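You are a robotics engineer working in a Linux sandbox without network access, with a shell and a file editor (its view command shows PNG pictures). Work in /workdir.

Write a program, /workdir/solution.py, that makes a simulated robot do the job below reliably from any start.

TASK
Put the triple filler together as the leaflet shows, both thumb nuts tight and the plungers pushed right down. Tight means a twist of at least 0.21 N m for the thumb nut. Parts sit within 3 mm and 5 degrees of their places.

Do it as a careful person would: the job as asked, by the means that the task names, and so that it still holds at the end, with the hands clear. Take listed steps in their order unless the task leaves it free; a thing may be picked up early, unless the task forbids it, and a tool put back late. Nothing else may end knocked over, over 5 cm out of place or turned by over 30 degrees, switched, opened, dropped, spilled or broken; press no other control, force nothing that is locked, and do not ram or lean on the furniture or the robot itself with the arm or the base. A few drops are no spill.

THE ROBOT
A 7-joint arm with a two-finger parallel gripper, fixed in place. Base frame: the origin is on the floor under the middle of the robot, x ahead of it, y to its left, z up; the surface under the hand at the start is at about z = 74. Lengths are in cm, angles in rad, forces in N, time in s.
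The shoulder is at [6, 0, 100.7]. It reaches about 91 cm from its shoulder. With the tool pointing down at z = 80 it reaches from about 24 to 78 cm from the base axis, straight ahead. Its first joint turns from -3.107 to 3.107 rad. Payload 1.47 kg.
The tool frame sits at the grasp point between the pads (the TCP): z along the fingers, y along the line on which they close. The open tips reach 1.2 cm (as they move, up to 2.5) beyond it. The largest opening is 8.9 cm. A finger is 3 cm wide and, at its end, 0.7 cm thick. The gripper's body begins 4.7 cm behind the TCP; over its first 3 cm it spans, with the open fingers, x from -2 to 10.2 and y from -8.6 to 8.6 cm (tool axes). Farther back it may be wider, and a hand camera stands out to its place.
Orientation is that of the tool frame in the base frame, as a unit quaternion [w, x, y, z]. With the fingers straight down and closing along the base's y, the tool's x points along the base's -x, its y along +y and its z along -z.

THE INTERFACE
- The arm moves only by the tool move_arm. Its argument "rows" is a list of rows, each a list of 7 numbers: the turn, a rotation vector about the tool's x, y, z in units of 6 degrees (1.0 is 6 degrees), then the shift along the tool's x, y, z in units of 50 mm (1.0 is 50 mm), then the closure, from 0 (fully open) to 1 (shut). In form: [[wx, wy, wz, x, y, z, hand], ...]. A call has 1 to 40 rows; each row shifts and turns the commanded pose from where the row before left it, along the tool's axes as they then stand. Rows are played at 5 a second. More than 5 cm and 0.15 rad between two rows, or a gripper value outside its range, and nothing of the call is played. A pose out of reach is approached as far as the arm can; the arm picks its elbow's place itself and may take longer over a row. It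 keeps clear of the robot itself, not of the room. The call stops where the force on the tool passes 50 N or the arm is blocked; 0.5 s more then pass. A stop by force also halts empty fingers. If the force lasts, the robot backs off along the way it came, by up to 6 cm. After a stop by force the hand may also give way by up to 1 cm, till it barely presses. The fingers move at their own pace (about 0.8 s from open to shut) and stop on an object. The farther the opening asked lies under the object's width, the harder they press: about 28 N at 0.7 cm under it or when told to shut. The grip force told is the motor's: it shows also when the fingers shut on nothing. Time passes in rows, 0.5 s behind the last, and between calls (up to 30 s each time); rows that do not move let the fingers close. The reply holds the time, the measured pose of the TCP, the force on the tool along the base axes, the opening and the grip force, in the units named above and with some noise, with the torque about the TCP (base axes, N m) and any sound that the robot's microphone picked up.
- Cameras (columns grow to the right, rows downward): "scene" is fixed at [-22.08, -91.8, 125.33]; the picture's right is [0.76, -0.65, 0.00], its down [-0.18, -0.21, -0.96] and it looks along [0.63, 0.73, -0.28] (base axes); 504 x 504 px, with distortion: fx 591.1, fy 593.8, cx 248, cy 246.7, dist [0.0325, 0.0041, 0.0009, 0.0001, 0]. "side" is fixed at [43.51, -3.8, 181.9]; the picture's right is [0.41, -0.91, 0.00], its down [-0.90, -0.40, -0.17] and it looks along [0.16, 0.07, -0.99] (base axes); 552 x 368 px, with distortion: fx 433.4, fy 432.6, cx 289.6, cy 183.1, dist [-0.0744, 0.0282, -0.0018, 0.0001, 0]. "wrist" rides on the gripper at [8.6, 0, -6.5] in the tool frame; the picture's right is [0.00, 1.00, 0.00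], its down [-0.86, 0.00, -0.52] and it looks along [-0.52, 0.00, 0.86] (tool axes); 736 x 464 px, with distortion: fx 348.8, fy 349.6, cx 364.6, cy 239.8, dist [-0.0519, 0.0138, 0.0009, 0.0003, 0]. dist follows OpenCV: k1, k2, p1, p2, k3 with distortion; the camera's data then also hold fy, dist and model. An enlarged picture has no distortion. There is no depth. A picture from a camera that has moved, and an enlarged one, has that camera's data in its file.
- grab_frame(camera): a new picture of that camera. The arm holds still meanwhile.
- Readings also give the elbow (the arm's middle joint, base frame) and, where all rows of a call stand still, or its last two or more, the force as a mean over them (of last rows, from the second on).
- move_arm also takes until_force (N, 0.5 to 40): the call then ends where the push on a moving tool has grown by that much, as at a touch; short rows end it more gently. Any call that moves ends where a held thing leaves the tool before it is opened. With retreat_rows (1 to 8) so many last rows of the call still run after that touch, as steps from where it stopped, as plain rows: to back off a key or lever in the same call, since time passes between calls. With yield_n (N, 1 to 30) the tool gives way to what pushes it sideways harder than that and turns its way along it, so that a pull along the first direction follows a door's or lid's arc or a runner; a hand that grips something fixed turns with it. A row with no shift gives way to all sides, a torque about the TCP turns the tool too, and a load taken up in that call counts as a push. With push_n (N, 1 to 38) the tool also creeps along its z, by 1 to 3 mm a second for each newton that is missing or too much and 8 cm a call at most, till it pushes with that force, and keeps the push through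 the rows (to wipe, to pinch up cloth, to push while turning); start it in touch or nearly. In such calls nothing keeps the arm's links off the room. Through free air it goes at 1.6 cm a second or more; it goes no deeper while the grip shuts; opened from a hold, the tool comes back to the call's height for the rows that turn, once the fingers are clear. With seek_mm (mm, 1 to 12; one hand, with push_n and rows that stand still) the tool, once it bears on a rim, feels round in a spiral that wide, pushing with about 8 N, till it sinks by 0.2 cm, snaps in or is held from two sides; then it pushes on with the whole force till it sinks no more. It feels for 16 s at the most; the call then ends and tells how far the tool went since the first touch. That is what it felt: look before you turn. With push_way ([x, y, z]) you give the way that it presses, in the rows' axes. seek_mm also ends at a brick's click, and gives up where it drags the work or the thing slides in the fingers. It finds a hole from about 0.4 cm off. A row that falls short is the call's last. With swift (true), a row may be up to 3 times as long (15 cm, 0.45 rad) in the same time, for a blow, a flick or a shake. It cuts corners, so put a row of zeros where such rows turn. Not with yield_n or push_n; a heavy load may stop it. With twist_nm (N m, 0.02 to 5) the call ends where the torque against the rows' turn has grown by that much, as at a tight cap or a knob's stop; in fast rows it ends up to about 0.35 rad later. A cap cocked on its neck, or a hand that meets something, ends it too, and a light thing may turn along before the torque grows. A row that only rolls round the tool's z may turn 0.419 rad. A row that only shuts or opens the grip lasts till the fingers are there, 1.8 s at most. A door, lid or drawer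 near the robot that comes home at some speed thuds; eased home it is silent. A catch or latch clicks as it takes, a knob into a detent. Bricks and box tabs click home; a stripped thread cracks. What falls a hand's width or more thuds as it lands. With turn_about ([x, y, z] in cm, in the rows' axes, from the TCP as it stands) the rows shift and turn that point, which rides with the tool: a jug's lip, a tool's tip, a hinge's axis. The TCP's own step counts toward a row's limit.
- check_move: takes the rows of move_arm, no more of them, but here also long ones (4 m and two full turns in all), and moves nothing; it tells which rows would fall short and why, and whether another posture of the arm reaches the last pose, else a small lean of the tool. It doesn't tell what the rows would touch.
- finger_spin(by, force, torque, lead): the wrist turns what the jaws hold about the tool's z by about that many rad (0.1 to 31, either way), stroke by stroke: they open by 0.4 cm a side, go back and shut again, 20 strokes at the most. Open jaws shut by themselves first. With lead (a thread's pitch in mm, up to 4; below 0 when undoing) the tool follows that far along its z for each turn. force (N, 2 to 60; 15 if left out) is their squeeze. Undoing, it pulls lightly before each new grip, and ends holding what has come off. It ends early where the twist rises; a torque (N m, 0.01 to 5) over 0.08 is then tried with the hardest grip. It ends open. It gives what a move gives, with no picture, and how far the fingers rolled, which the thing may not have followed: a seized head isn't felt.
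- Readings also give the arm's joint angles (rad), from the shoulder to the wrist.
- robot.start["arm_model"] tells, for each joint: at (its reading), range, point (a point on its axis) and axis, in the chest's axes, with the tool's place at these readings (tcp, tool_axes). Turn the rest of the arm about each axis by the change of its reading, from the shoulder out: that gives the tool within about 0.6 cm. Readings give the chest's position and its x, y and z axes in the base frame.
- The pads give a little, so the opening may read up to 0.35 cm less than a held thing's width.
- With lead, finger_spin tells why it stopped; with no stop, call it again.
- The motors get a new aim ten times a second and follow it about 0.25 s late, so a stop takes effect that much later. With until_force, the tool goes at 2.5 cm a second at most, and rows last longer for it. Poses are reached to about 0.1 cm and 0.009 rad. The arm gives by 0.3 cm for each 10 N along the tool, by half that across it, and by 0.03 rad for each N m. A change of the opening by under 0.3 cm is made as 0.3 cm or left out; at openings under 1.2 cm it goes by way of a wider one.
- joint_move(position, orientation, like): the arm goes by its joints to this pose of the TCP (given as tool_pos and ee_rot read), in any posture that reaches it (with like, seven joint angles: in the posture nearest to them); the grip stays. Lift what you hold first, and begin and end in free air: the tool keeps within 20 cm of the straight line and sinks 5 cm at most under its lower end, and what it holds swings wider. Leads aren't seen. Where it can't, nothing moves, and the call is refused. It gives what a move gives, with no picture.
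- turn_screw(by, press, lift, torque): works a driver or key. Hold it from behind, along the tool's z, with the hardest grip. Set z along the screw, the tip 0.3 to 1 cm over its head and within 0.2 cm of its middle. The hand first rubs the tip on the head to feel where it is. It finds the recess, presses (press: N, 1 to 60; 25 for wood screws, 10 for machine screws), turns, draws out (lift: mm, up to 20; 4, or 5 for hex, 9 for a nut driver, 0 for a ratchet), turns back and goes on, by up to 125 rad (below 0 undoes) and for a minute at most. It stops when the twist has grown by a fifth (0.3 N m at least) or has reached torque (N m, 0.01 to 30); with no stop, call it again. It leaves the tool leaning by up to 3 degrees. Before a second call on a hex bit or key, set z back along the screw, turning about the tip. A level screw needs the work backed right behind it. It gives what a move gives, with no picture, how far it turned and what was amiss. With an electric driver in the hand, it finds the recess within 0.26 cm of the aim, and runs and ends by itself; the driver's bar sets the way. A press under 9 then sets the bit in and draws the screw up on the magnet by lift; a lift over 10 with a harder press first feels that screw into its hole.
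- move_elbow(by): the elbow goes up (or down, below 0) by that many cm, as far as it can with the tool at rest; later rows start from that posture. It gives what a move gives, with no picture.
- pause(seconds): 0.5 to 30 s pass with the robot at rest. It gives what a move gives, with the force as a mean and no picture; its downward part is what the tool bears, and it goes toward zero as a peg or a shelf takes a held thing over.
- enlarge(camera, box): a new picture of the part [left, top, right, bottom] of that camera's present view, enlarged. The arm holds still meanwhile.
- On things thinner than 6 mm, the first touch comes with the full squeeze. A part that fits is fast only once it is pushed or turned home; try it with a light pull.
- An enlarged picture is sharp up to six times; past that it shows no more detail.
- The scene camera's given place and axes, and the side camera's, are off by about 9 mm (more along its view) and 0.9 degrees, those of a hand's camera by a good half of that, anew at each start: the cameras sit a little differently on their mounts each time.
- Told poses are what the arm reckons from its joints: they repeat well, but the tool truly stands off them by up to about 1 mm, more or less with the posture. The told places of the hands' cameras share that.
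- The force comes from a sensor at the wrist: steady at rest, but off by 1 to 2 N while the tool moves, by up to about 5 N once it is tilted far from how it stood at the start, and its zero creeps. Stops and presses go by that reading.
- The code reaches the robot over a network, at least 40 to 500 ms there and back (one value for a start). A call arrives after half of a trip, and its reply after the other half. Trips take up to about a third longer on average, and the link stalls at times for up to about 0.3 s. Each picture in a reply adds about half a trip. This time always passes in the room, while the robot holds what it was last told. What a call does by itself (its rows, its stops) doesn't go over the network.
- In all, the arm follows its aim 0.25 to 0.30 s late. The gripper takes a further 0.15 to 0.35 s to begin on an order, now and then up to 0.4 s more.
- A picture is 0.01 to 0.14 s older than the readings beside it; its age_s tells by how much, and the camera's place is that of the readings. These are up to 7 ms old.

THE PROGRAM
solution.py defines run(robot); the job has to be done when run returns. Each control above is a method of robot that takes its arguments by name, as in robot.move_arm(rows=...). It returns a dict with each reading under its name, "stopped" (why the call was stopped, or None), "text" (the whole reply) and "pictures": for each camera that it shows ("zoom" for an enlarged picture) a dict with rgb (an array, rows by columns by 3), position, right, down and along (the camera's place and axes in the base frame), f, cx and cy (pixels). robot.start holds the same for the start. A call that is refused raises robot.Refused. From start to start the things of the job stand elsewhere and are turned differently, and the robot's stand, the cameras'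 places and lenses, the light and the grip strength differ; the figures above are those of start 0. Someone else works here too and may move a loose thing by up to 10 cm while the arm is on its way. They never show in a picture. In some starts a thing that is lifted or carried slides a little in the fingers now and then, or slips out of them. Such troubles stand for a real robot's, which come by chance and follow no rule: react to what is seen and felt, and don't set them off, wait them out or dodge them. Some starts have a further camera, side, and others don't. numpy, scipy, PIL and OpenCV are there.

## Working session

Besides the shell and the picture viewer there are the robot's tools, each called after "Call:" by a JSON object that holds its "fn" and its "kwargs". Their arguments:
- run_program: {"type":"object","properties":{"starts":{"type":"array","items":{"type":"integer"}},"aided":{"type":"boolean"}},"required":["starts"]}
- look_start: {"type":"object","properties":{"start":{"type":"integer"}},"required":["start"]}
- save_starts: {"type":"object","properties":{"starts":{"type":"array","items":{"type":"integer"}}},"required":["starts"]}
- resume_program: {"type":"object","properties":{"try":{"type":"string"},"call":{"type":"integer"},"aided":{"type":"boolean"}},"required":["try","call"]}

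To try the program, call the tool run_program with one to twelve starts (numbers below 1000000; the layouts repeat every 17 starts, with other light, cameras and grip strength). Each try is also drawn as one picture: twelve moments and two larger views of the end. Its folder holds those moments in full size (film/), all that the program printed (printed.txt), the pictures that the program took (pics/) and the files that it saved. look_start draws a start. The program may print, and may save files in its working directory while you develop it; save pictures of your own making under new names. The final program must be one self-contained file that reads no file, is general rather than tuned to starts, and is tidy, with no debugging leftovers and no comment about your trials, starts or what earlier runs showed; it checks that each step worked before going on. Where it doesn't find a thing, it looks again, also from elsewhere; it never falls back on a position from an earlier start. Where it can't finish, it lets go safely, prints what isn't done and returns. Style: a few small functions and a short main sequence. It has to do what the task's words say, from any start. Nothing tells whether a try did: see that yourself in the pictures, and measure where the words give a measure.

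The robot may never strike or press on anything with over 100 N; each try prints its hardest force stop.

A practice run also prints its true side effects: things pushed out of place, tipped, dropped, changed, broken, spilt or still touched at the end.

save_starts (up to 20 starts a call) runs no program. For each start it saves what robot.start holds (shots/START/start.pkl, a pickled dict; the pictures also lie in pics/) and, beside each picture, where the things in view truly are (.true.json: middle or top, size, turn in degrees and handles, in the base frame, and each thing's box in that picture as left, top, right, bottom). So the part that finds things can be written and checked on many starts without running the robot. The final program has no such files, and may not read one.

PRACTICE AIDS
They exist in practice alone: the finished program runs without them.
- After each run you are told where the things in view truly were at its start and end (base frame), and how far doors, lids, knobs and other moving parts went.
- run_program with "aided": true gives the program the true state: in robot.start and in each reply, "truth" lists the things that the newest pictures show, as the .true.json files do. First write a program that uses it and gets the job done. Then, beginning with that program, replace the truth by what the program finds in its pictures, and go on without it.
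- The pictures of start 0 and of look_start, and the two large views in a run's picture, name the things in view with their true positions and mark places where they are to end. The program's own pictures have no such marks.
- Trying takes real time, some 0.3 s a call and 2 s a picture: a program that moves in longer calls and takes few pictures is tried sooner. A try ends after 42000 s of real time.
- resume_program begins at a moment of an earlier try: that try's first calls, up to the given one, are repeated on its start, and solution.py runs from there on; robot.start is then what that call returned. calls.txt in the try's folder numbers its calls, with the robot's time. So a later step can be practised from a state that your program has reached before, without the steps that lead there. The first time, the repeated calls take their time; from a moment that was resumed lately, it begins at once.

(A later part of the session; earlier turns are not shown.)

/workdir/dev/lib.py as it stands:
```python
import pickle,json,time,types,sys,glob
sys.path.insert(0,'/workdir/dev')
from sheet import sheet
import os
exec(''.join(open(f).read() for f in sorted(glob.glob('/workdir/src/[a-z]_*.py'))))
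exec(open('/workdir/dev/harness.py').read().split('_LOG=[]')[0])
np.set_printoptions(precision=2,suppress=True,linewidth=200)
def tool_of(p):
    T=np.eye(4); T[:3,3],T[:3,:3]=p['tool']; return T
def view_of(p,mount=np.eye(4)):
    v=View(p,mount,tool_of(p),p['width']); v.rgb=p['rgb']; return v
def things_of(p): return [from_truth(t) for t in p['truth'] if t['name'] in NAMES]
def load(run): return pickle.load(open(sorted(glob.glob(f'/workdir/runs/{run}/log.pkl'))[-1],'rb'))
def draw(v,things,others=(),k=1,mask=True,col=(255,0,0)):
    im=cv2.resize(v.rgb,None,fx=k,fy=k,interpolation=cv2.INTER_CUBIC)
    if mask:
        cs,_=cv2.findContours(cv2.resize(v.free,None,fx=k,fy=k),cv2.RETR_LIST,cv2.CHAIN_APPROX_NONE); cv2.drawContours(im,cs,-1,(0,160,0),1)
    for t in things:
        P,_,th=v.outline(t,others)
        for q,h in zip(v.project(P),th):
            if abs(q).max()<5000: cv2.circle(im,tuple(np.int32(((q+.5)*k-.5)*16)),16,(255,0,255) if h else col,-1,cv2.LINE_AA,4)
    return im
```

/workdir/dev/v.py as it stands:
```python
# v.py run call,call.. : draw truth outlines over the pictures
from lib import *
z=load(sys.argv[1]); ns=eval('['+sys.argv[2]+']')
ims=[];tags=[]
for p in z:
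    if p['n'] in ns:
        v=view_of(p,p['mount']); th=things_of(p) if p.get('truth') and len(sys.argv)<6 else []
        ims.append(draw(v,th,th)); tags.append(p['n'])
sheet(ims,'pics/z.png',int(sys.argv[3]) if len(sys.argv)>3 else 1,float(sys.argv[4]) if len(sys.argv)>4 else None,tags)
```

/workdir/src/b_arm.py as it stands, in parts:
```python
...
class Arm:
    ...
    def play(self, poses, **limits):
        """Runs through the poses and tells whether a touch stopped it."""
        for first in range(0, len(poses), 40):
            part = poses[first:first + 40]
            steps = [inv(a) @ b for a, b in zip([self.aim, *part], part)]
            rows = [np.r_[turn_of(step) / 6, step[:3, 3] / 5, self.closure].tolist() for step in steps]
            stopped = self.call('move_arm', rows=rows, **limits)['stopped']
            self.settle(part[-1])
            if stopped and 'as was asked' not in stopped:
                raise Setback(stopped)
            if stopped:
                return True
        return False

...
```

```bash
cd /workdir && n=$(grep -n '>>> pick  lunger' runs/013_start2/log.txt | head -1 | cut -d: -f1); tail -n +$n runs/013_start2/log.txt | grep -v 'pause' | sed -e "s/'//g" -e 's/move_arm //' -e 's/, /,/g' -e 's/mean force: \[[^]]*\]//' -e 's/{camera.*}//' -e 's/ T\[[^]]*\]//' | grep -v 'joint_move' | awk '/enlarge/{if(last)next; last=1; print; next}{last=0; print}' | cut -c1-190 | head -150
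```

```text
# >>> pick  lunger[58.42,24.78,78.8] l0.0 h0.0 hold(c0.0 l0) [58.4,24.8,83.7,-0.0,-0.0,38.6]
311 {rows: 1} t1025.2 p[64.37,13.66,93.64] F[0.2,-0.3,-0.5] w4.24 g0.1 
312 {rows: 8} t1027.6 p[58.38,24.75,94.99] F[0.1,-0.2,-0.2] w4.24 g0.1 
313 {rows: 3,until_force: 6.0} t1031.4 p[58.41,24.76,87.22] F[0.1,0.0,0.0] w4.24 g0.1 
315 enlarge  pic82
# look_again  lunger[58.42,24.78,78.8] l0.0 h0.0 -> lunger[58.5,24.72,78.8] l0.0 h0.0 fits 0.93 1.01 0.93 1.01
316 {rows: 1} t1033.9 p[58.53,24.77,87.2] F[0.2,-0.1,-0.2] w4.24 g0.1 
317 {rows: 9,until_force: 6.0} t1036.4 p[58.5,24.75,83.67] F[0.2,-0.1,-0.2] w4.24 g0.1 
318 {rows: 1} t1038.5 p[58.48,24.76,83.65] F[0.2,-0.2,0.0] w2.55 g28.1 
320 enlarge  pic83
# >>> insert  seat(lunger -5)
321 {rows: 37,until_force: 6.0} t1058.8 p[64.46,-1.1,96.77] F[0.3,-0.1,-0.9] w2.55 g27.7 
323 enlarge  pic84
# as_held lunger[64.44,-1.14,91.9] l0.1 h-155.3 [64.5,-1.1,96.8,0.0,-0.2,1.3]  -> 1.33 lunger[62.43,-1.12,92.72] l38.0 h0.2 fits 1.00 1.13 1.33 1.13 0.95
325 enlarge  pic85
# find_stand    ->  stand[64.42,3.96,81.05] l0.0 h90.3 fits 0.84 0.72 0.80 0.56 0.84
326 {rows: 13,until_force: 6.0} t1068.5 p[63.58,-1.13,96.3] F[0.7,0.7,-1.0] w2.55 g27.6 
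328 enlarge  pic86
# as_held lunger[64.45,-1.02,91.86] l0.1 h-18.3 [63.6,-1.1,96.3,4.4,-37.9,7.7]  -> 1.20 lunger[64.46,-1.01,91.85] l0.2 h-81.5 fits 1.03 0.73 1.17 1.00 1.20
330 enlarge  pic87
# find_stand    ->  stand[64.35,3.95,81.05] l0.0 h90.2 fits 0.69 0.70 0.70 0.55 0.96
331 {rows: 1,until_force: 6.0} t1075.0 p[63.48,-1.1,96.25] F[0.7,0.5,-1.0] w2.55 g28.1 
332 {rows: 17,until_force: 5} t1079.0 p[63.63,-1.17,90.95] F[1.9,0.6,-0.2] w2.55 g28.0 stopped in row 16: the force on the tool changed by as much as was asked; the commanded pose now lies o
333 {rows: 1} t1080.5 p[63.54,-1.13,90.96] F[0.7,0.6,-0.7] w4.11 g0.0 
334 {rows: 7} t1082.7 p[63.51,-1.08,94.94] F[0.6,0.5,-0.6] w4.11 g0.0 
336 enlarge  pic88
# check_seat  seat(lunger -5)  ->  None foot 6.73 off 0.10 lean 0.2 fits 1.33
# !!! insert the plunger was not seen in its seat 
337 {rows: 5} t1085.9 p[63.52,-1.07,101.03] F[0.4,0.5,-0.6] w4.11 g0.0 
340 enlarge  pic89
# find_stand   ->  stand[64.39,3.93,81.05] l0.0 h90.2 fits 0.83 0.83 0.82 0.56 0.83
# check_seat  seat(lunger 5)  ->  None foot 10.88 off 0.11 lean 0.3 fits 0.42
# check_seat  seat(lunger 0)  ->  None foot 7.66 off 0.05 lean 0.1 fits 0.18
# check_seat  seat(lunger -5)  ->  None foot 7.03 off 0.04 lean 0.4 fits 0.26
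# check_seat  seat(mb nut 9.85)  ->  12.5 foot 12.42 off 0.10 lean 0.3 fits 1.05
# check_seat  seat(mb nut -9.85)  ->  12.5 foot 12.58 off 0.03 lean 0.5 fits 1.02
# take_stock   ->  flet 93,3,0.1 l29 q1.19; rack 55,31,0.0 l0 q1.15; rest 70,-24,0.0 l0 q1.11; nger 58,31,0.6 l0 q1.00; nger 61,45,0.0 l0 q0.89; nger 72,-2,3.0 l101 q0.97 LACKS 
# >>> pick  lunger[72.31,-1.82,76.14] l101.9 h-3.9 hold(c0.8 l100) [74.8,-2.0,77.2,0.1,1.9,-2.3]
356 {rows: 1} t1124.8 p[49.25,26.01,109.72] F[0.4,0.4,-0.6] w4.11 g0.1 
357 {rows: 25} t1130.6 p[73.92,-1.94,95.07] F[0.0,0.0,0.0] w4.11 g0.1 
358 {rows: 5,until_force: 6.0} t1136.6 p[74.92,-2.04,81.88] F[0.2,-0.2,0.0] w4.11 g0.1 
360 enlarge  pic101
# look_again  lunger[72.31,-1.82,76.14] l101.9 h-3.9 -> lunger[72.2,-1.85,75.87] l99.6 h-3.8 fits 0.82 0.98 0.82 0.98
361 {rows: 1} t1141.3 p[74.69,-2.03,81.78] F[0.0,0.0,-0.4] w4.11 g0.1 
362 {rows: 12,until_force: 6.0} t1144.6 p[74.73,-2.06,77.03] F[0.2,0.0,-0.3] w4.11 g0.1 
363 {rows: 1} t1146.3 p[74.73,-2.05,77.04] F[0.3,0.1,-0.3] w2.6 g27.9 
365 enlarge  pic102
# >>> set_down  
366 {rows: 40,until_force: 6.0} t1169.3 p[60.31,-15.58,81.92] F[0.3,0.0,-0.7] w2.6 g28.0 
367 {rows: 8,until_force: 6.0} t1173.7 p[56.92,-18.84,78.13] F[0.3,0.1,-0.8] w2.6 g27.8 
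368 {rows: 6,until_force: 3} t1175.8 p[56.97,-18.83,76.78] F[0.3,-0.1,-0.1] w2.6 g27.9 stopped in row 6: the force on the tool changed by as much as was asked; the commanded pose now lies on
369 {rows: 1} t1177.3 p[56.97,-18.83,76.78] F[0.3,0.0,-0.4] w4.11 g0.1 
370 {rows: 7} t1179.6 p[56.91,-18.81,80.75] F[0.2,-0.1,-0.6] w4.16 g0.0 
# >>> pick  lunger[56.05,-21.07,75.34] l90.0 h67.2 hold(c0.0 l90) [57.4,-17.9,76.8,-0.0,0.0,-93.6]
371 {rows: 1} t1197.3 p[56.91,-18.8,80.7] F[0.1,0.0,-0.8] w4.16 g0.0 
372 {rows: 34} t1205.2 p[57.39,-17.9,95.0] F[0.3,0.1,-0.2] w4.11 g0.0 
373 {rows: 5,until_force: 6.0} t1212.0 p[57.3,-17.98,80.3] F[0.2,-0.1,-0.2] w4.11 g0.1 
375 enlarge  pic103
# look_again  lunger[56.05,-21.07,75.34] l90.0 h67.2 -> lunger[55.87,-20.75,75.34] l90.0 h67.3 fits 0.77 0.83 1.02 1.13
376 {rows: 1} t1215.1 p[57.19,-17.64,80.32] F[0.4,-0.3,-0.3] w4.16 g0.1 
377 {rows: 9,until_force: 6.0} t1217.8 p[57.17,-17.62,76.81] F[0.1,0.0,-0.4] w4.11 g0.1 
378 {rows: 1} t1219.3 p[57.17,-17.62,76.84] F[0.0,0.1,-0.1] w2.52 g27.9 
380 enlarge  pic104
# >>> set_down  
381 {rows: 17,until_force: 6.0} t1226.0 p[52.86,-19.66,78.05] F[0.3,0.3,-1.0] w2.52 g27.9 
382 {rows: 6,until_force: 3} t1228.0 p[52.88,-19.71,76.83] F[-0.1,0.2,0.5] w2.52 g27.9 stopped in row 6: the force on the tool changed by as much as was asked; the commanded pose now lies on
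383 {rows: 1} t1229.7 p[52.87,-19.71,76.83] F[0.0,0.0,-0.3] w4.11 g0.1 
384 {rows: 7} t1232.0 p[52.85,-19.69,80.83] F[0.0,-0.1,-0.5] w4.11 g0.0 
# >>> pick  lunger[56.0,-21.05,75.34] l90.1 h157.2 hold(c0.8 l30) [51.9,-19.3,76.9,-23.3,-55.4,0.0]
385 {rows: 1} t1237.3 p[52.85,-19.69,80.81] F[0.1,0.0,-0.4] w4.11 g0.1 
386 {rows: 15} t1241.4 p[51.87,-19.22,94.94] F[0.3,0.9,-0.6] w4.11 g0.0 
387 {rows: 5,until_force: 6.0} t1248.1 p[51.89,-19.31,80.44] F[0.5,0.7,-0.3] w4.11 g0.0 
389 enlarge  pic105
# look_again  lunger[56.0,-21.05,75.34] l90.1 h157.2 -> lunger[55.86,-21.03,75.34] l90.1 h157.3 fits 0.88 0.93 0.88 0.93
390 {rows: 1} t1251.3 p[51.73,-19.36,80.44] F[0.4,0.9,-0.5] w4.11 g0.0 
391 {rows: 9,until_force: 6.0} t1254.0 p[51.66,-19.31,76.95] F[0.2,1.0,-0.2] w4.11 g0.1 
392 {rows: 1} t1255.7 p[51.65,-19.3,76.95] F[0.2,0.9,-0.1] w2.55 g28.0 
394 enlarge  pic106
# >>> insert  seat(lunger -5)
395 {rows: 40,until_force: 6.0} t1274.2 p[58.64,-7.53,97.52] F[0.0,0.2,-0.6] w2.55 g27.6 
396 {rows: 21,until_force: 6.0} t1281.2 p[63.13,0.0,96.42] F[0.2,0.3,-0.9] w2.55 g28.0 
398 enlarge  pic107
# as_held lunger[64.35,-1.07,91.9] l0.3 h-121.3 [63.1,-0.0,96.5,-20.3,-21.8,135.0]  -> 0.99 lunger[64.35,-1.07,91.9] l0.3 h-121.3 fits 0.99 1.01 0.99 0.94 1.01
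400 enlarge  pic108
# find_stand    ->  stand[64.41,3.98,81.05] l0.0 h90.6 fits 0.68 0.68 0.68 0.68 0.93
401 {rows: 1,until_force: 6.0} t1289.6 p[63.28,0.08,96.49] F[0.0,0.4,-1.0] w2.55 g27.5 
402 {rows: 17,until_force: 5} t1293.9 p[63.26,0.11,89.94] F[-1.3,0.7,3.0] w2.55 g27.9 
403 {rows: 1} t1295.5 p[63.31,0.2,89.75] F[0.0,0.4,-0.4] w4.16 g0.0 
404 {rows: 7} t1298.0 p[63.26,0.29,93.82] F[-0.2,0.2,-0.7] w4.16 g0.2 
406 enlarge  pic109
# check_seat  seat(lunger -5)  ->  7.1 foot 7.13 off 0.07 lean 0.4 fits 0.91
# >>> pick  lunger[58.19,30.78,78.8] l0.0 h0.0 hold(c0.0 l0) [58.2,30.8,83.7,-0.0,-0.0,4.3]
407 {rows: 1} t1302.3 p[63.24,0.26,93.78] F[-0.1,0.3,-0.8] w4.16 g0.0 
408 {rows: 30} t1309.4 p[58.15,30.79,94.98] F[0.2,-0.2,-0.3] w4.16 g0.0 
409 {rows: 3,until_force: 6.0} t1313.5 p[58.12,30.85,87.23] F[0.2,-0.1,-0.2] w4.16 g0.0 
411 enlarge  pic110
# look_again  lunger[58.19,30.78,78.8] l0.0 h0.0 -> lunger[58.28,30.71,78.8] l0.0 h0.0 fits 0.95 1.01 0.95 1.01
412 {rows: 1} t1316.6 p[58.24,30.76,87.23] F[0.1,-0.2,-0.5] w4.16 g0.0 
413 {rows: 9,until_force: 6.0} t1319.3 p[58.28,30.68,83.68] F[0.4,-0.2,-0.3] w4.16 g0.1 
414 {rows: 1} t1321.0 p[58.28,30.72,83.72] F[0.1,0.0,-0.1] w2.55 g26.8 
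416 enlarge  pic111
# >>> insert  seat(lunger 0)
417 {rows: 38,until_force: 6.0} t1342.5 p[64.41,4.03,96.78] F[0.2,-0.1,-0.8] w2.55 g27.6 
419 enlarge  pic112
# as_held lunger[64.4,4.02,91.85] l0.1 h-68.6 [64.4,4.0,96.8,0.1,0.2,56.7]  -> 1.19 lunger[63.43,2.27,92.58] l37.7 h60.5 fits 1.00 1.13 1.13 1.19 1.14
421 enlarge  pic113
# find_stand    ->  stand[64.44,3.91,81.05] l0.0 h90.2 fits 0.91 0.73 0.73 0.41 0.90
422 {rows: 11,until_force: 6.0} t1354.7 p[64.02,3.06,96.41] F[0.7,0.0,-0.7] w2.55 g27.8 
424 enlarge  pic114
# as_held lunger[64.46,3.94,91.85] l0.1 h-176.5 [64.0,3.1,96.4,34.3,-15.6,62.5]  -> 1.20 lunger[64.14,3.25,92.05] l11.4 h66.1 fits 1.01 1.07 1.20 1.07 0.81
426 enlarge  pic115
# find_stand    ->  stand[64.43,3.82,81.05] l0.0 h90.1 fits 0.64 0.65 0.58 0.65 0.94
427 {rows: 3,until_force: 6.0} t1363.7 p[64.08,2.83,96.13] F[0.9,0.0,-0.9] w2.55 g28.5 
428 {rows: 17,until_force: 5} t1366.7 p[64.06,2.78,93.09] F[0.9,0.1,-0.9] w2.52 g27.7 stopped in row 10: the force on the tool changed by as much as was asked; the commanded pose now lies on
429 {rows: 1} t1368.2 p[64.07,2.79,93.13] F[0.9,0.1,-0.4] w4.11 g0.1 
430 {rows: 7} t1370.7 p[64.05,2.79,97.1] F[1.0,-0.2,-0.5] w4.11 g0.0 
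432 enlarge  pic116
# check_seat  seat(lunger 0)  ->  None foot 6.89 off 0.06 lean 0.1 fits 0.49
# !!! insert the plunger was not seen in its seat 
433 {rows: 3} t1374.3 p[64.04,2.89,101.02] F[1.1,0.3,-0.5] w4.11 g0.1 
436 enlarge  pic117
# find_stand   ->  stand[64.41,3.9,81.05] l0.0 h90.2 fits 0.79 0.76 0.79 0.72 0.79
# check_seat  seat(lunger 5)  ->  None foot 10.68 off 0.14 lean 0.2 fits 0.32
# check_seat  seat(lunger 0)  ->  None foot 10.82 off 0.18 lean 0.2 fits 0.29
# check_seat  seat(lunger -5)  ->  7.1 foot 7.08 off 0.00 lean 0.2 fits 0.94
# check_seat  seat(mb nut 9.85)  ->  12.5 foot 12.41 off 0.09 lean 0.3 fits 1.04
# check_seat  seat(mb nut -9.85)  ->  12.5 foot 12.57 off 0.02 lean 0.5 fits 0.99
# take_stock   ->  flet 93,3,0.1 l29 q1.19; rack 55,31,0.0 l0 q1.10; rest 70,-24,0.0 l0 q1.05; nger 61,44,0.0 l0 q0.90; nger 65,6,13.8 l90 q0.80 LACKS 
# >>> pick  lunger[65.17,5.9,87.85] l90.0 h69.6 hold(c0.8 l60) [66.4,9.2,89.8,-28.1,10.5,60.9]
452 {rows: 1} t1425.2 p[49.23,-25.95,109.62] F[0.4,0.6,-0.4] w4.11 g0.2 
453 {rows: 36} t1433.4 p[66.42,9.12,95.16] F[-0.4,-0.2,0.1] w4.11 g0.1 
454 {rows: 1,until_force: 6.0} t1435.2 p[66.39,9.22,93.17] F[-0.6,-0.2,0.0] w4.11 g0.0 
456 enlarge  pic129
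# !!! look_again the plunger is not where it was fits 1.05 1.18 1.05 1.19
# !!! pick the plunger is not where it was 
457 {rows: 6} t1439.6 p[64.45,8.92,100.96] F[-0.8,-0.1,-0.3] w4.11 g0.1 
460 enlarge  pic130
# find_stand   ->  stand[64.45,3.93,81.05] l0.0 h90.2 fits 0.86 0.84 0.85 0.39 0.86
# check_seat  seat(lunger 5)  ->  None foot 7.91 off 0.03 lean 0.4 fits 0.25
# check_seat  seat(lunger 0)  ->  None foot 9.39 off 0.07 lean 0.1 fits 0.27
# check_seat  seat(lunger -5)  ->  7.1 foot 7.16 off 0.02 lean 0.3 fits 0.98
# check_seat  seat(mb nut 9.85)  ->  12.5 foot 12.46 off 0.11 lean 0.1 fits 1.08
# check_seat  seat(mb nut -9.85)  ->  12.5 foot 12.60 off 0.02 lean 0.3 fits 1.15
# take_stock   ->  rest 70,-24,0.0 l0 q1.11; rack 55,31,0.0 l0 q1.08; nger 61,44,0.0 l0 q1.07; nger 65,6,13.8 l90 q0.88; flet 93,3,0.1 l29 q0.56 LACKS 
# >>> pick  lunger[65.19,5.91,87.85] l90.0 h-110.3 hold(c0.8 l60) [64.0,2.6,89.8,28.1,-10.4,-112.9]
476 {rows: 1} t1490.7 p[60.14,-17.99,107.06] F[0.2,0.0,-0.4] w4.11 g0.2 
477 {rows: 40} t1499.8 p[63.49,0.27,95.73] F[0.5,-0.6,-0.5] w4.11 g0.1 
478 {rows: 5} t1501.7 p[64.0,2.61,95.44] F[0.8,-0.8,0.0] w4.11 g0.0 
479 {rows: 1,until_force: 6.0} t1503.5 p[63.94,2.6,93.22] F[0.7,-0.6,-0.3] w4.11 g0.1 
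481 enlarge  pic142
```

```bash
cd /workdir && export OMP_NUM_THREADS=1 OPENBLAS_NUM_THREADS=1 && python3 dev/v.py 013_start2 320,323,328,398,419,424 3 0.6 x
```

```text
(no output)
```

View /workdir/pics/z.png

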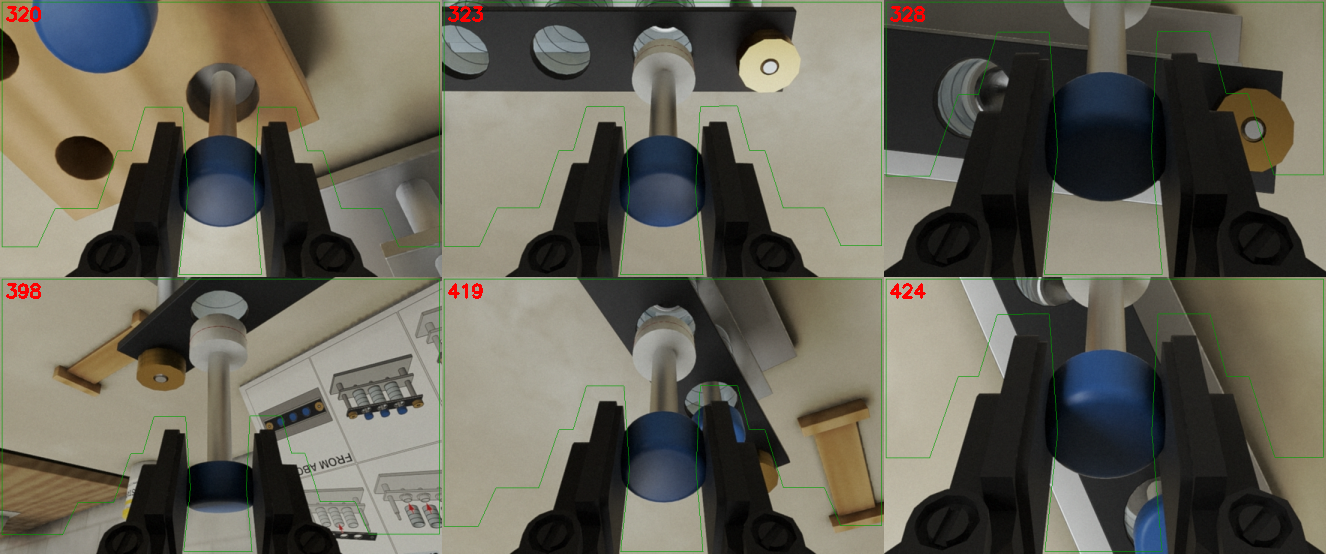

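```bash
cd /workdir && n=$(grep -n '^481 ' runs/013_start2/log.txt | head -1 | cut -d: -f1); cat > dev/s.sh <<'E'
#!/bin/bash
# s.sh run fromcall tocall [cols]
a=$(grep -n "^$2 " runs/$1/log.txt | head -1 | cut -d: -f1); b=$(grep -n "^$3 " runs/$1/log.txt | head -1 | cut -d: -f1)
sed -n "${a},${b:-9999}p" runs/$1/log.txt | grep -v 'pause' | sed -e "s/'//g" -e 's/move_arm //' -e 's/, /,/g' -e 's/mean force: \[[^]]*\]//' -e 's/{camera.*}//' -e 's/ T\[[^]]*\]//' -e 's/the force on the tool changed.*/touch/' -e 's/until_force: /uf/' -e 's/rows: //' | grep -v 'joint_move' | awk '/enlarge/{if(last)next; last=1; print; next}{last=0; print}' | cut -c1-${4:-190}
E
chmod +x dev/s.sh; dev/s.sh 013_start2 481 530
```

```text
481 enlarge  pic142
# look_again  lunger[65.19,5.91,87.85] l90.0 h-110.3 -> lunger[65.17,5.9,87.81] l88.8 h-110.2 fits 1.02 1.21 1.02 1.21
482 {1} t1506.7 p[63.94,2.61,93.26] F[0.6,-0.5,-0.3] w4.11 g0.0 
483 {9,uf6.0} t1509.4 p[63.98,2.59,89.81] F[0.5,-0.5,0.0] w4.11 g0.0 
484 {1} t1511.2 p[63.96,2.59,89.79] F[0.4,-0.4,-0.1] w2.55 g27.7 
486 enlarge  pic143
# >>> set_down  
487 {40,uf6.0} t1527.7 p[57.47,-12.62,90.93] F[-0.1,-0.4,-1.1] w2.55 g28.5 
488 {19,uf6.0} t1536.2 p[54.22,-20.24,82.94] F[0.0,0.6,-0.8] w2.55 g28.0 
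489 {6,uf3} t1538.1 p[54.3,-20.29,81.79] F[0.1,0.4,-0.2] w2.55 g28.0 stopped in row 5: touch
490 {1} t1539.8 p[54.3,-20.29,81.79] F[0.1,0.3,-0.3] w4.16 g0.0 
491 {7} t1542.1 p[54.25,-20.27,85.78] F[0.3,0.4,-0.6] w4.16 g0.0 
# >>> pick  lunger[56.05,-21.09,78.21] l0.3 h160.0 hold(c0.0 l0) [56.0,-21.1,83.1,-0.1,-0.3,-0.2]
492 {1} t1544.3 p[54.25,-20.27,85.76] F[0.2,0.3,-0.8] w4.16 g0.1 
493 {14} t1548.7 p[56.12,-21.08,94.92] F[0.2,-0.7,-0.5] w4.16 g0.0 
494 {3,uf6.0} t1553.0 p[56.0,-21.15,86.57] F[0.0,-0.7,-0.3] w4.16 g0.0 
496 enlarge  pic144
# look_again  lunger[56.05,-21.09,78.21] l0.3 h160.0 -> lunger[56.03,-21.07,78.21] l0.3 h158.8 fits 1.07 1.13 1.07 1.13
497 {1} t1556.1 p[56.02,-21.12,86.61] F[0.2,-0.5,-0.3] w4.16 g0.1 
498 {9,uf6.0} t1558.8 p[55.98,-21.09,83.11] F[0.2,-0.7,-0.4] w4.16 g0.0 
499 {1} t1561.1 p[56.01,-21.07,83.14] F[0.1,-0.7,-0.3] w2.55 g27.9 
501 enlarge  pic145
# >>> insert  seat(lunger 0)
502 {40,uf6.0} t1583.7 p[64.58,4.01,96.81] F[0.1,-0.6,-0.6] w2.55 g28.5 
503 {1} t1584.8 p[64.58,3.97,96.85] F[0.1,-0.7,-0.6] w2.55 g27.8 
504 {1} t1586.0 p[64.48,4.02,96.79] F[0.0,-0.5,-0.9] w2.55 g28.3 
506 enlarge  pic146
# as_held lunger[64.46,3.99,91.87] l0.3 h12.5 [64.5,4.0,96.8,-0.1,0.2,56.5]  -> 1.22 lunger[63.51,2.22,92.65] l37.9 h60.0 fits 1.02 1.14 1.14 1.13 1.22
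508 enlarge  pic147
# find_stand    ->  stand[64.44,3.95,81.05] l0.0 h90.1 fits 0.90 0.90
509 {11,uf6.0} t1595.2 p[63.95,3.08,96.44] F[0.9,-0.5,-1.0] w2.55 g27.7 
511 enlarge  pic148
# as_held lunger[64.48,3.89,91.93] l0.2 h-133.8 [64.0,3.1,96.5,32.9,-18.8,57.5]  -> 1.09 lunger[64.48,3.89,91.93] l0.2 h-133.8 fits 1.09 1.05 1.07 1.01 0.93
513 enlarge  pic149
# find_stand    ->  stand[64.43,3.82,81.05] l0.0 h90.2 fits 0.65 0.65 0.65 0.46 0.97
514 {1,uf6.0} t1602.7 p[63.94,2.99,96.46] F[0.9,-0.5,-1.1] w2.55 g28.1 
515 {17,uf5} t1605.2 p[63.98,2.97,94.38] F[0.6,-0.3,0.4] w2.55 g27.6 stopped in row 8: touch
516 {4} t1606.9 p[63.96,3.05,96.44] F[0.6,-0.5,-1.0] w2.55 g27.7 
517 {1,uf6.0} t1608.2 p[63.87,3.06,96.43] F[0.8,-0.5,-1.1] w2.55 g27.7 
519 enlarge  pic150
# as_held lunger[64.38,3.83,91.9] l0.2 h47.4 [63.9,3.1,96.4,32.6,-18.6,57.5]  -> 1.08 lunger[64.38,3.83,91.9] l0.2 h47.4 fits 1.08 1.16 1.06 1.08 0.95
521 enlarge  pic151
# find_stand    ->  stand[64.45,3.8,81.05] l0.0 h90.2 fits 0.67 0.67 0.67 0.61 0.94
522 {1,uf6.0} t1615.5 p[63.88,3.06,96.43] F[0.7,-0.4,-1.1] w2.55 g27.4 
523 {17,uf5} t1618.0 p[63.92,3.08,94.38] F[0.6,-0.2,-0.4] w2.55 g27.8 stopped in row 8: touch
524 {4} t1619.7 p[63.93,3.07,96.42] F[0.6,-0.5,-1.2] w2.55 g27.6 
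525 {1,uf6.0} t1621.0 p[63.92,3.07,96.39] F[0.7,-0.5,-1.1] w2.55 g27.7 
527 enlarge  pic152
# as_held lunger[64.43,3.84,91.86] l0.1 h87.6 [63.9,3.1,96.4,32.7,-18.6,57.6]  -> 1.12 lunger[64.43,3.84,91.86] l0.1 h87.6 fits 1.12 1.16 1.11 1.07 1.03
529 enlarge  pic153
# find_stand    ->  stand[64.44,3.82,81.05] l0.0 h90.2 fits 0.70 0.69 0.47 0.70 0.97
530 {1,uf6.0} t1628.7 p[63.89,2.96,96.49] F[0.5,-0.3,-1.1] w2.55 g28.1 
```

```bash
cd /workdir && grep '^#' runs/013_start7/log.txt | grep -v 'check_seat.*None\|find_stand' | sed -e 's/, /,/g' -e 's/take_stock   ->/STOCK/' | awk '/STOCK/{n=split($0,a,";"); o=""; for(i=1;i<=n;i++) if (a[i] !~ /rack|flet|rest|nger.* l0|rrel.* l0/ || a[i] ~ /LACKS/) o=o ";" a[i]; print o; next} {print}' | cut -c1-230 | sed -n 1,135p
```

```text
; late 67,-27,1.6 l0 q0.98; zzle 49,8,0.0 l0 q0.87; zzle 78,2,0.0 l0 q0.84; zzle 78,12,0.0 l0 q0.81;  nut 69,1,0.0 l0 q1.00;  nut 75,-5,0.1 l0 q0.99; rest 67,-27,0.0 l0 q1.00 LACKS 
# >>> pick  nozzle[48.95,7.74,76.05] l0.0 h0.0 hold(c0.8 l0) [49.8,7.8,78.4,-0.0,-0.0,-5.0]
# !!! look_again the nozzle is not where it was fits 0.06 0.07
# !!! pick the nozzle is not where it was 
;  nut 75,-5,0.1 l0 q1.13;  nut 69,1,0.0 l0 q1.11; late 67,-27,1.6 l0 q1.01; zzle 78,2,0.0 l0 q0.90; zzle 78,12,0.0 l0 q0.88; zzle 48,13,0.4 l62 q0.72 LACKS 
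# >>> pick  nozzle[47.71,13.09,75.33] l62.0 h102.5 hold(c0.8 l60) [47.1,14.5,77.3,0.0,-13.3,-104.3]
# look_again  nozzle[47.71,13.09,75.33] l62.0 h102.5 -> nozzle[47.6,13.09,75.33] l62.0 h102.6 fits 0.89 0.95 0.88 0.95
# >>> insert  seat(nozzle -5)
# !!! insert stopped in row 3: the held thing left the tool; the commanded pose is now the measured one 
;# STOCK   nut 69,1,0.0 l0 q1.13; late 67,-27,1.6 l0 q1.13;  nut 75,-5,0.1 l0 q1.05; zzle 78,12,0.0 l0 q0.99; zzle 78,2,0.0 l0 q0.95; zzle 53,11,0.4 l62 q0.94 LACKS 
# >>> pick  nozzle[53.04,11.11,75.33] l62.0 h155.3 hold(c0.8 l60) [51.5,11.5,77.3,10.6,-8.0,-46.2]
# look_again  nozzle[53.04,11.11,75.33] l62.0 h155.3 -> nozzle[52.98,11.07,75.33] l62.0 h154.5 fits 0.97 1.03 0.97 1.03
# >>> insert  seat(nozzle -5)
# as_held nozzle[46.24,-6.34,82.89] l0.4 h-1.8 [47.2,-6.6,85.2,17.1,57.3,-9.7]  -> 1.19 nozzle[46.24,-6.34,82.89] l0.4 h-1.8 fits 1.19 1.25 1.26 1.26 1.25
# check_seat  seat(nozzle -5)  ->  3.0 foot 3.02 off 0.07 lean 0.1 fits 1.26
# >>> pick  nozzle[77.74,2.4,76.05] l0.0 h0.0 hold(c0.8 l10) [78.3,2.4,78.5,0.3,-10.0,-0.3]
# look_again  nozzle[77.74,2.4,76.05] l0.0 h0.0 -> nozzle[77.69,2.43,76.05] l0.0 h0.0 fits 1.32 1.33 1.32 1.33
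# >>> insert  seat(nozzle 0)
# as_held nozzle[51.17,-5.17,82.89] l0.2 h49.7 [51.7,-5.1,85.4,-0.5,-10.2,3.7]  -> 1.34 nozzle[51.17,-5.17,82.89] l0.2 h49.7 fits 1.34 1.33 1.33 1.32 1.23
# check_seat  seat(nozzle 0)  ->  3.0 foot 3.02 off 0.04 lean 0.2 fits 1.15
# >>> pick  nozzle[77.97,11.7,76.05] l0.0 h0.0 hold(c0.8 l10) [76.9,11.5,78.3,2.0,-9.8,2.6]
# look_again  nozzle[77.97,11.7,76.05] l0.0 h0.0 -> nozzle[77.93,11.69,76.05] l0.0 h0.0 fits 1.30 1.29 1.30 1.29
# >>> insert  seat(nozzle 5)
# !!! insert stopped in row 10: the held thing left the tool; the commanded pose is now the measured one 
# check_seat  seat(nozzle 0)  ->  3.0 foot 3.04 off 0.04 lean 0.1 fits 1.01
# check_seat  seat(nozzle -5)  ->  3.0 foot 3.03 off 0.02 lean 0.1 fits 0.96
;# STOCK   nut 75,-5,0.1 l0 q1.11;  nut 69,1,0.0 l0 q1.10; late 67,-27,1.6 l0 q1.03; zzle 72,7,0.0 l0 q0.94; rest 67,-27,0.0 l0 q1.00 LACKS 
# >>> pick  nozzle[71.5,7.01,76.05] l0.0 h0.0 hold(c0.8 l0) [70.7,7.3,78.4,-0.0,0.0,-28.3]
# look_again  nozzle[71.5,7.01,76.05] l0.0 h0.0 -> nozzle[71.44,7.02,76.05] l0.0 h0.0 fits 1.35 1.37 1.35 1.37
# >>> insert  seat(nozzle 5)
# as_held nozzle[56.04,-4.18,82.93] l0.4 h-34.2 [55.2,-4.4,85.3,-0.0,0.3,17.5]  -> 1.10 nozzle[56.04,-4.18,82.93] l0.4 h-34.2 fits 1.10 1.09 0.74 0.86 1.08
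# check_seat  seat(nozzle 5)  ->  3.0 foot 3.05 off 0.02 lean 0.1 fits 1.11
# >>> pick  barrel[55.18,-22.58,77.0] l0.0 h0.0 hold(c0.0 l0) [55.2,-22.6,79.0,-0.0,-0.0,24.8]
# look_again  barrel[55.18,-22.58,77.0] l0.0 h0.0 -> barrel[55.16,-22.59,77.0] l0.0 h0.0 fits 1.20 1.25 1.20 1.25
# >>> insert  seat(barrel -5)
# as_held barrel[46.3,-6.37,85.28] l0.1 h88.6 [46.4,-6.3,87.2,-0.1,0.1,6.1]  -> 1.18 barrel[46.3,-6.37,85.28] l0.1 h88.6 fits 1.18 1.21 1.20 1.20 0.79
# check_seat  seat(barrel -5)  ->  5.9 foot 5.89 off 0.11 lean 0.2 fits 1.43
# >>> pick  barrel[48.71,-29.85,77.0] l0.0 h0.0 hold(c0.0 l0) [48.7,-29.9,79.0,-0.0,0.0,-6.7]
# look_again  barrel[48.71,-29.85,77.0] l0.0 h0.0 -> barrel[48.69,-29.83,77.0] l0.0 h0.0 fits 1.26 1.25 1.26 1.25
# >>> insert  seat(barrel 0)
# as_held barrel[51.1,-5.29,85.28] l0.2 h112.9 [51.1,-5.2,87.3,-0.2,-0.3,3.8]  -> 1.12 barrel[51.1,-5.29,85.28] l0.2 h112.9 fits 1.12 1.13 0.77 0.81 1.13
# check_seat  seat(barrel 0)  ->  5.9 foot 5.87 off 0.06 lean 0.2 fits 1.42
# >>> pick  barrel[79.0,-14.04,77.0] l0.0 h0.0 hold(c0.0 l10) [78.8,-14.0,79.0,-2.5,-9.7,-3.8]
# look_again  barrel[79.0,-14.04,77.0] l0.0 h0.0 -> barrel[78.94,-14.03,77.0] l0.0 h0.0 fits 1.35 1.33 1.35 1.33
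# >>> insert  seat(barrel 5)
# as_held barrel[56.13,-4.32,85.4] l0.4 h7.9 [55.9,-4.3,87.5,-0.6,-9.7,1.9]  -> 1.23 barrel[56.13,-4.32,85.4] l0.4 h7.9 fits 1.23 1.19 1.19 1.18 0.85
# check_seat  seat(barrel 5)  ->  5.9 foot 5.87 off 0.02 lean 0.1 fits 1.52
# >>> pick   plate[66.64,-27.14,75.9] l0.0 h72.6 hold(c0.0 l0) [66.6,-27.1,77.0,0.0,0.0,-83.3]
# look_again   plate[66.64,-27.14,75.9] l0.0 h72.6 ->  plate[66.62,-27.11,75.9] l0.0 h72.5 fits 1.12 1.15 1.12 1.15
# >>> insert  seat( plate 0)
# !!! insert stopped in row 7: the held thing left the tool; the commanded pose is now the measured one 
# check_seat  seat(barrel 5)  ->  5.9 foot 5.94 off 0.03 lean 0.1 fits 1.13
# check_seat  seat(barrel 0)  ->  5.9 foot 5.94 off 0.06 lean 0.2 fits 1.17
# check_seat  seat(barrel -5)  ->  5.9 foot 5.93 off 0.08 lean 0.2 fits 1.19
;# STOCK   nut 75,-5,0.1 l0 q1.12;  nut 69,1,0.0 l0 q1.09; late 64,-25,1.0 l4 q0.91; rest 67,-27,0.0 l0 q0.92 LACKS 
# >>> pick   plate[63.66,-24.83,75.25] l4.1 h95.4 hold(c1.9 l0) [63.7,-25.5,77.7,-4.0,-1.1,-60.8]
# look_again   plate[63.66,-24.83,75.25] l4.1 h95.4 ->  plate[63.66,-24.78,75.17] l5.0 h95.2 fits 1.00 1.15 1.00 1.15
# !!! pick the fingers missed the clamp plate 
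# check_seat  seat(barrel 5)  ->  5.9 foot 5.93 off 0.01 lean 0.2 fits 1.30
# check_seat  seat(barrel 0)  ->  5.9 foot 5.93 off 0.08 lean 0.3 fits 1.35
# check_seat  seat(barrel -5)  ->  5.9 foot 5.86 off 0.06 lean 0.3 fits 1.11
; late 64,-25,1.0 l4 q1.10;  nut 69,1,0.0 l0 q1.10;  nut 75,-5,0.1 l0 q1.06; nger 52,20,-0.0 l2 q0.90 LACKS 
# >>> pick   plate[63.7,-24.9,75.25] l4.1 h97.0 hold(c1.9 l0) [63.8,-25.6,77.7,-3.9,-1.3,-59.1]
# look_again   plate[63.7,-24.9,75.25] l4.1 h97.0 ->  plate[63.68,-24.87,75.17] l5.2 h97.0 fits 0.95 1.14 0.95 1.14
# !!! pick the fingers missed the clamp plate 
# check_seat  seat(barrel 5)  ->  5.9 foot 5.97 off 0.08 lean 0.1 fits 1.19
# check_seat  seat(barrel 0)  ->  5.9 foot 5.96 off 0.02 lean 0.1 fits 1.16
# check_seat  seat(barrel -5)  ->  5.9 foot 5.94 off 0.06 lean 0.2 fits 1.14
;  nut 75,-5,0.1 l0 q1.09;  nut 68,1,0.1 l0 q1.00; late 63,-25,1.0 l4 q0.86; nger 51,36,0.0 l0 q0.79 LACKS leaflet
# >>> pick   plate[63.36,-25.04,75.28] l4.7 h101.6 hold(c1.9 l0) [63.6,-25.7,77.8,-4.4,1.8,-54.5]
# look_again   plate[63.36,-25.04,75.28] l4.7 h101.6 ->  plate[63.35,-25.05,75.21] l5.5 h101.3 fits 0.98 1.17 0.98 1.17
# !!! pick the fingers missed the clamp plate 
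# check_seat  seat(barrel 5)  ->  5.9 foot 5.94 off 0.04 lean 0.2 fits 1.29
# check_seat  seat(nozzle 0)  ->  3.0 foot 2.92 off 0.05 lean 0.1 fits 0.69
;# STOCK   nut 75,-5,0.1 l0 q1.07;  nut 69,1,0.1 l0 q0.97; late 64,-25,1.0 l3 q0.87; rrel 102,-7,1.8 l90 q0.94; rrel 102,-13,1.8 l90 q0.80; zzle 88,18,4.6 l117 q0.65 LACKS plunger
# check_seat  seat(barrel 5)  ->  5.9 foot 6.00 off 0.02 lean 0.0 fits 1.18
# check_seat  seat(barrel 0)  ->  5.9 foot 5.99 off 0.10 lean 0.3 fits 1.18
;# STOCK   nut 69,1,0.1 l0 q1.12; late 64,-25,1.0 l3 q0.97; rrel 46,-6,5.9 l0 q0.85 LACKS nozzle,thumb nut,leaflet
# check_seat  seat(barrel 5)  ->  5.9 foot 5.93 off 0.01 lean 0.1 fits 1.13
# check_seat  seat(barrel 0)  ->  5.9 foot 5.92 off 0.09 lean 0.0 fits 1.19
;  nut 68,1,0.1 l0 q1.12; late 64,-25,1.0 l3 q1.00;  nut 75,-6,0.0 l0 q1.07 LACKS nozzle
# check_seat  seat(barrel 5)  ->  5.9 foot 5.91 off 0.02 lean 0.2 fits 1.28
# check_seat  seat(barrel 0)  ->  5.9 foot 5.91 off 0.08 lean 0.2 fits 1.33
# check_seat  seat(nozzle -5)  ->  3.0 foot 3.05 off 0.05 lean 0.4 fits 1.18
;# STOCK   nut 75,-5,0.0 l0 q1.09;  nut 69,1,0.1 l0 q1.08; late 64,-25,0.9 l4 q0.96; nger 52,20,-0.0 l2 q0.88; flet 92,1,0.1 l29 q0.76 LACKS 
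# >>> pick  barrel[46.43,-6.36,82.9] l0.7 h-78.0 hold(c0.0 l0) [46.4,-6.4,84.9,0.6,0.1,-2.6]
# look_again  barrel[46.43,-6.36,82.9] l0.7 h-78.0 -> barrel[46.41,-6.38,82.9] l0.7 h-73.9 fits 1.38 1.44 1.38 1.44
# >>> insert  seat(barrel -5)
# as_held barrel[46.34,-6.29,85.34] l0.3 h115.0 [46.4,-6.3,87.4,-0.2,-0.1,6.1]  -> 1.22 barrel[46.34,-6.29,85.34] l0.3 h115.0 fits 1.22 1.23 1.22 1.22 0.79
# check_seat  seat(barrel -5)  ->  5.9 foot 5.89 off 0.01 lean 0.2 fits 1.32
# >>> pick   plate[64.34,-25.1,75.16] l4.8 h107.4 hold(c1.0 l0) [64.4,-24.9,77.3,-4.5,1.5,-49.6]
# look_again   plate[64.34,-25.1,75.16] l4.8 h107.4 ->  plate[64.31,-25.04,75.16] l4.8 h107.4 fits 1.18 1.19 1.18 1.19
# >>> insert  seat( plate 0)
# as_held  plate[52.93,-13.07,89.55] l0.1 h-168.0 [52.9,-13.0,91.7,-0.3,-0.0,27.6]  -> 1.30  plate[52.93,-13.07,89.55] l0.1 h-168.0 fits 1.30 1.30 1.31 1.30 1.31
# as_held  plate[49.51,2.58,89.56] l0.1 h-167.6 [49.5,2.6,91.7,-0.3,-0.0,9.0]  -> 1.27  plate[49.51,2.58,89.56] l0.1 h-167.6 fits 1.27 1.27 1.27 1.27 1.27
# check_seat  seat( plate 0)  ->  11.9 foot 11.86 off 0.21 lean 0.2 fits 1.31
# >>> pick  mb nut[68.52,1.47,74.86] l0.4 h-167.2 hold(c0.0 l10) [68.8,1.5,76.9,-1.1,9.5,5.5]
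# look_again  mb nut[68.52,1.47,74.86] l0.4 h-167.2 -> mb nut[68.6,1.46,74.86] l0.4 h-167.2 fits 1.33 1.33 1.32 1.33
# >>> insert  seat(mb nut -9.85)
# as_held mb nut[41.63,-7.46,90.11] l0.3 h56.2 [41.9,-7.4,92.2,-2.5,9.9,24.3]  -> 1.36 mb nut[41.63,-7.46,90.11] l0.3 h56.2 fits 1.36 1.34 1.34 1.36 1.34
# as_held mb nut[36.58,-8.45,89.99] l0.4 h-171.2 [36.8,-8.4,92.1,-2.0,9.4,26.8]  -> 1.30 mb nut[36.58,-8.45,89.99] l0.4 h-171.2 fits 1.30 1.29 1.29 1.28 1.10
# !!! insert the thumb nut was not seen in its seat 
# check_seat  seat( plate 0)  ->  11.9 foot 11.92 off 0.10 lean 0.8 fits 1.15
;# STOCK   nut 75,-6,0.0 l0 q1.07; nger 52,20,0.0 l0 q0.87 LACKS thumb nut
# >>> pick  mb nut[74.83,-5.51,74.75] l0.0 h0.0 hold(c0.0 l0) [74.8,-5.5,76.8,-0.0,0.0,-0.4]
# look_again  mb nut[74.83,-5.51,74.75] l0.0 h0.0 -> mb nut[74.78,-5.52,74.75] l0.0 h0.0 fits 1.31 1.33 1.31 1.33
# >>> insert  seat(mb nut -9.85)
# as_held mb nut[41.53,-7.37,90.05] l0.2 h126.1 [41.6,-7.3,92.1,-0.1,-0.1,-6.1]  -> 1.38 mb nut[41.53,-7.37,90.05] l0.2 h126.1 fits 1.38 1.37 1.37 1.37 1.36
# check_seat  seat(mb nut -9.85)  ->  13.304374683386783 foot 13.30 off 0.10 lean 0.2 fits 1.35
# check_seat  seat(mb nut -9.85)  ->  13.26099446297826 foot 13.26 off 0.07 lean 0.2 fits 1.26
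;  nut 93,-57,0.9 l32 q0.57 LACKS 
# check_seat  seat( plate 0)  ->  11.9 foot 11.96 off 0.11 lean 0.4 fits 1.27
;  nut 74,29,3.1 l84 q0.56 LACKS thumb nut
# >>> pick  mb nut[73.82,29.12,77.22] l84.5 h-0.2 hold(c0.8 l100) [74.8,29.1,79.2,-0.1,-15.5,-23.2]
# !!! look_again the thumb nut is not where it was fits 0.31 0.32 0.31 0.32
# !!! pick the thumb nut is not where it was 
# check_seat  seat(mb nut -9.85)  ->  13.280319180291855 foot 13.28 off 0.08 lean 0.5 fits 1.30
; nger 51,36,0.3 l1 q0.85;  nut 32,51,0.0 l0 q1.08 LACKS leaflet
# >>> pick  mb nut[31.97,50.62,74.75] l0.0 h0.0 hold(c0.0 l0) [32.0,50.6,76.8,-0.0,-0.0,-3.1]
# look_again  mb nut[31.97,50.62,74.75] l0.0 h0.0 -> mb nut[31.98,51.15,74.75] l0.0 h0.0 fits 0.04 0.28 1.08 1.09
# >>> insert  seat(mb nut 9.85)
# as_held mb nut[60.92,-3.23,90.08] l0.2 h-174.3 [60.8,-3.2,92.2,0.1,-0.2,0.6]  -> 1.13 mb nut[60.92,-3.23,90.08] l0.2 h-174.3 fits 1.13 1.28 0.79 1.26 0.89
# as_held mb nut[60.7,-3.23,90.02] l0.1 h-159.0 [60.6,-3.2,92.1,0.1,-0.1,0.1]  -> 1.29 mb nut[60.46,-3.17,89.75] l1.0 h175.0 fits 0.98 1.28 0.80 1.29 0.90
# check_seat  seat(mb nut 9.85)  ->  13.004300583349519 foot 13.00 off 0.14 lean 0.1 fits 1.28
# >>> screw  seat(mb nut -9.85) 30
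# screw  seat(mb nut -9.85) 30 -> 30.00 False 
# >>> screw  seat(mb nut 9.85) 70
# screw  seat(mb nut 9.85) 70 -> 40.28 True 
# >>> screw  seat(mb nut -9.85) 70
# screw  seat(mb nut -9.85) 70 -> 5.62 True 
# >>> screw  seat(mb nut 9.85) 70
# screw  seat(mb nut 9.85) 70 -> 0.00 True 
# >>> pick  lunger[60.05,14.22,78.2] l0.0 h0.0 hold(c0.0 l0) [60.1,14.2,83.1,-0.0,-0.0,6.0]
# look_again  lunger[60.05,14.22,78.2] l0.0 h0.0 -> lunger[59.94,14.21,78.11] l1.0 h19.4 fits 1.10 1.28 1.10 1.26
# >>> insert  seat(lunger -5)
```

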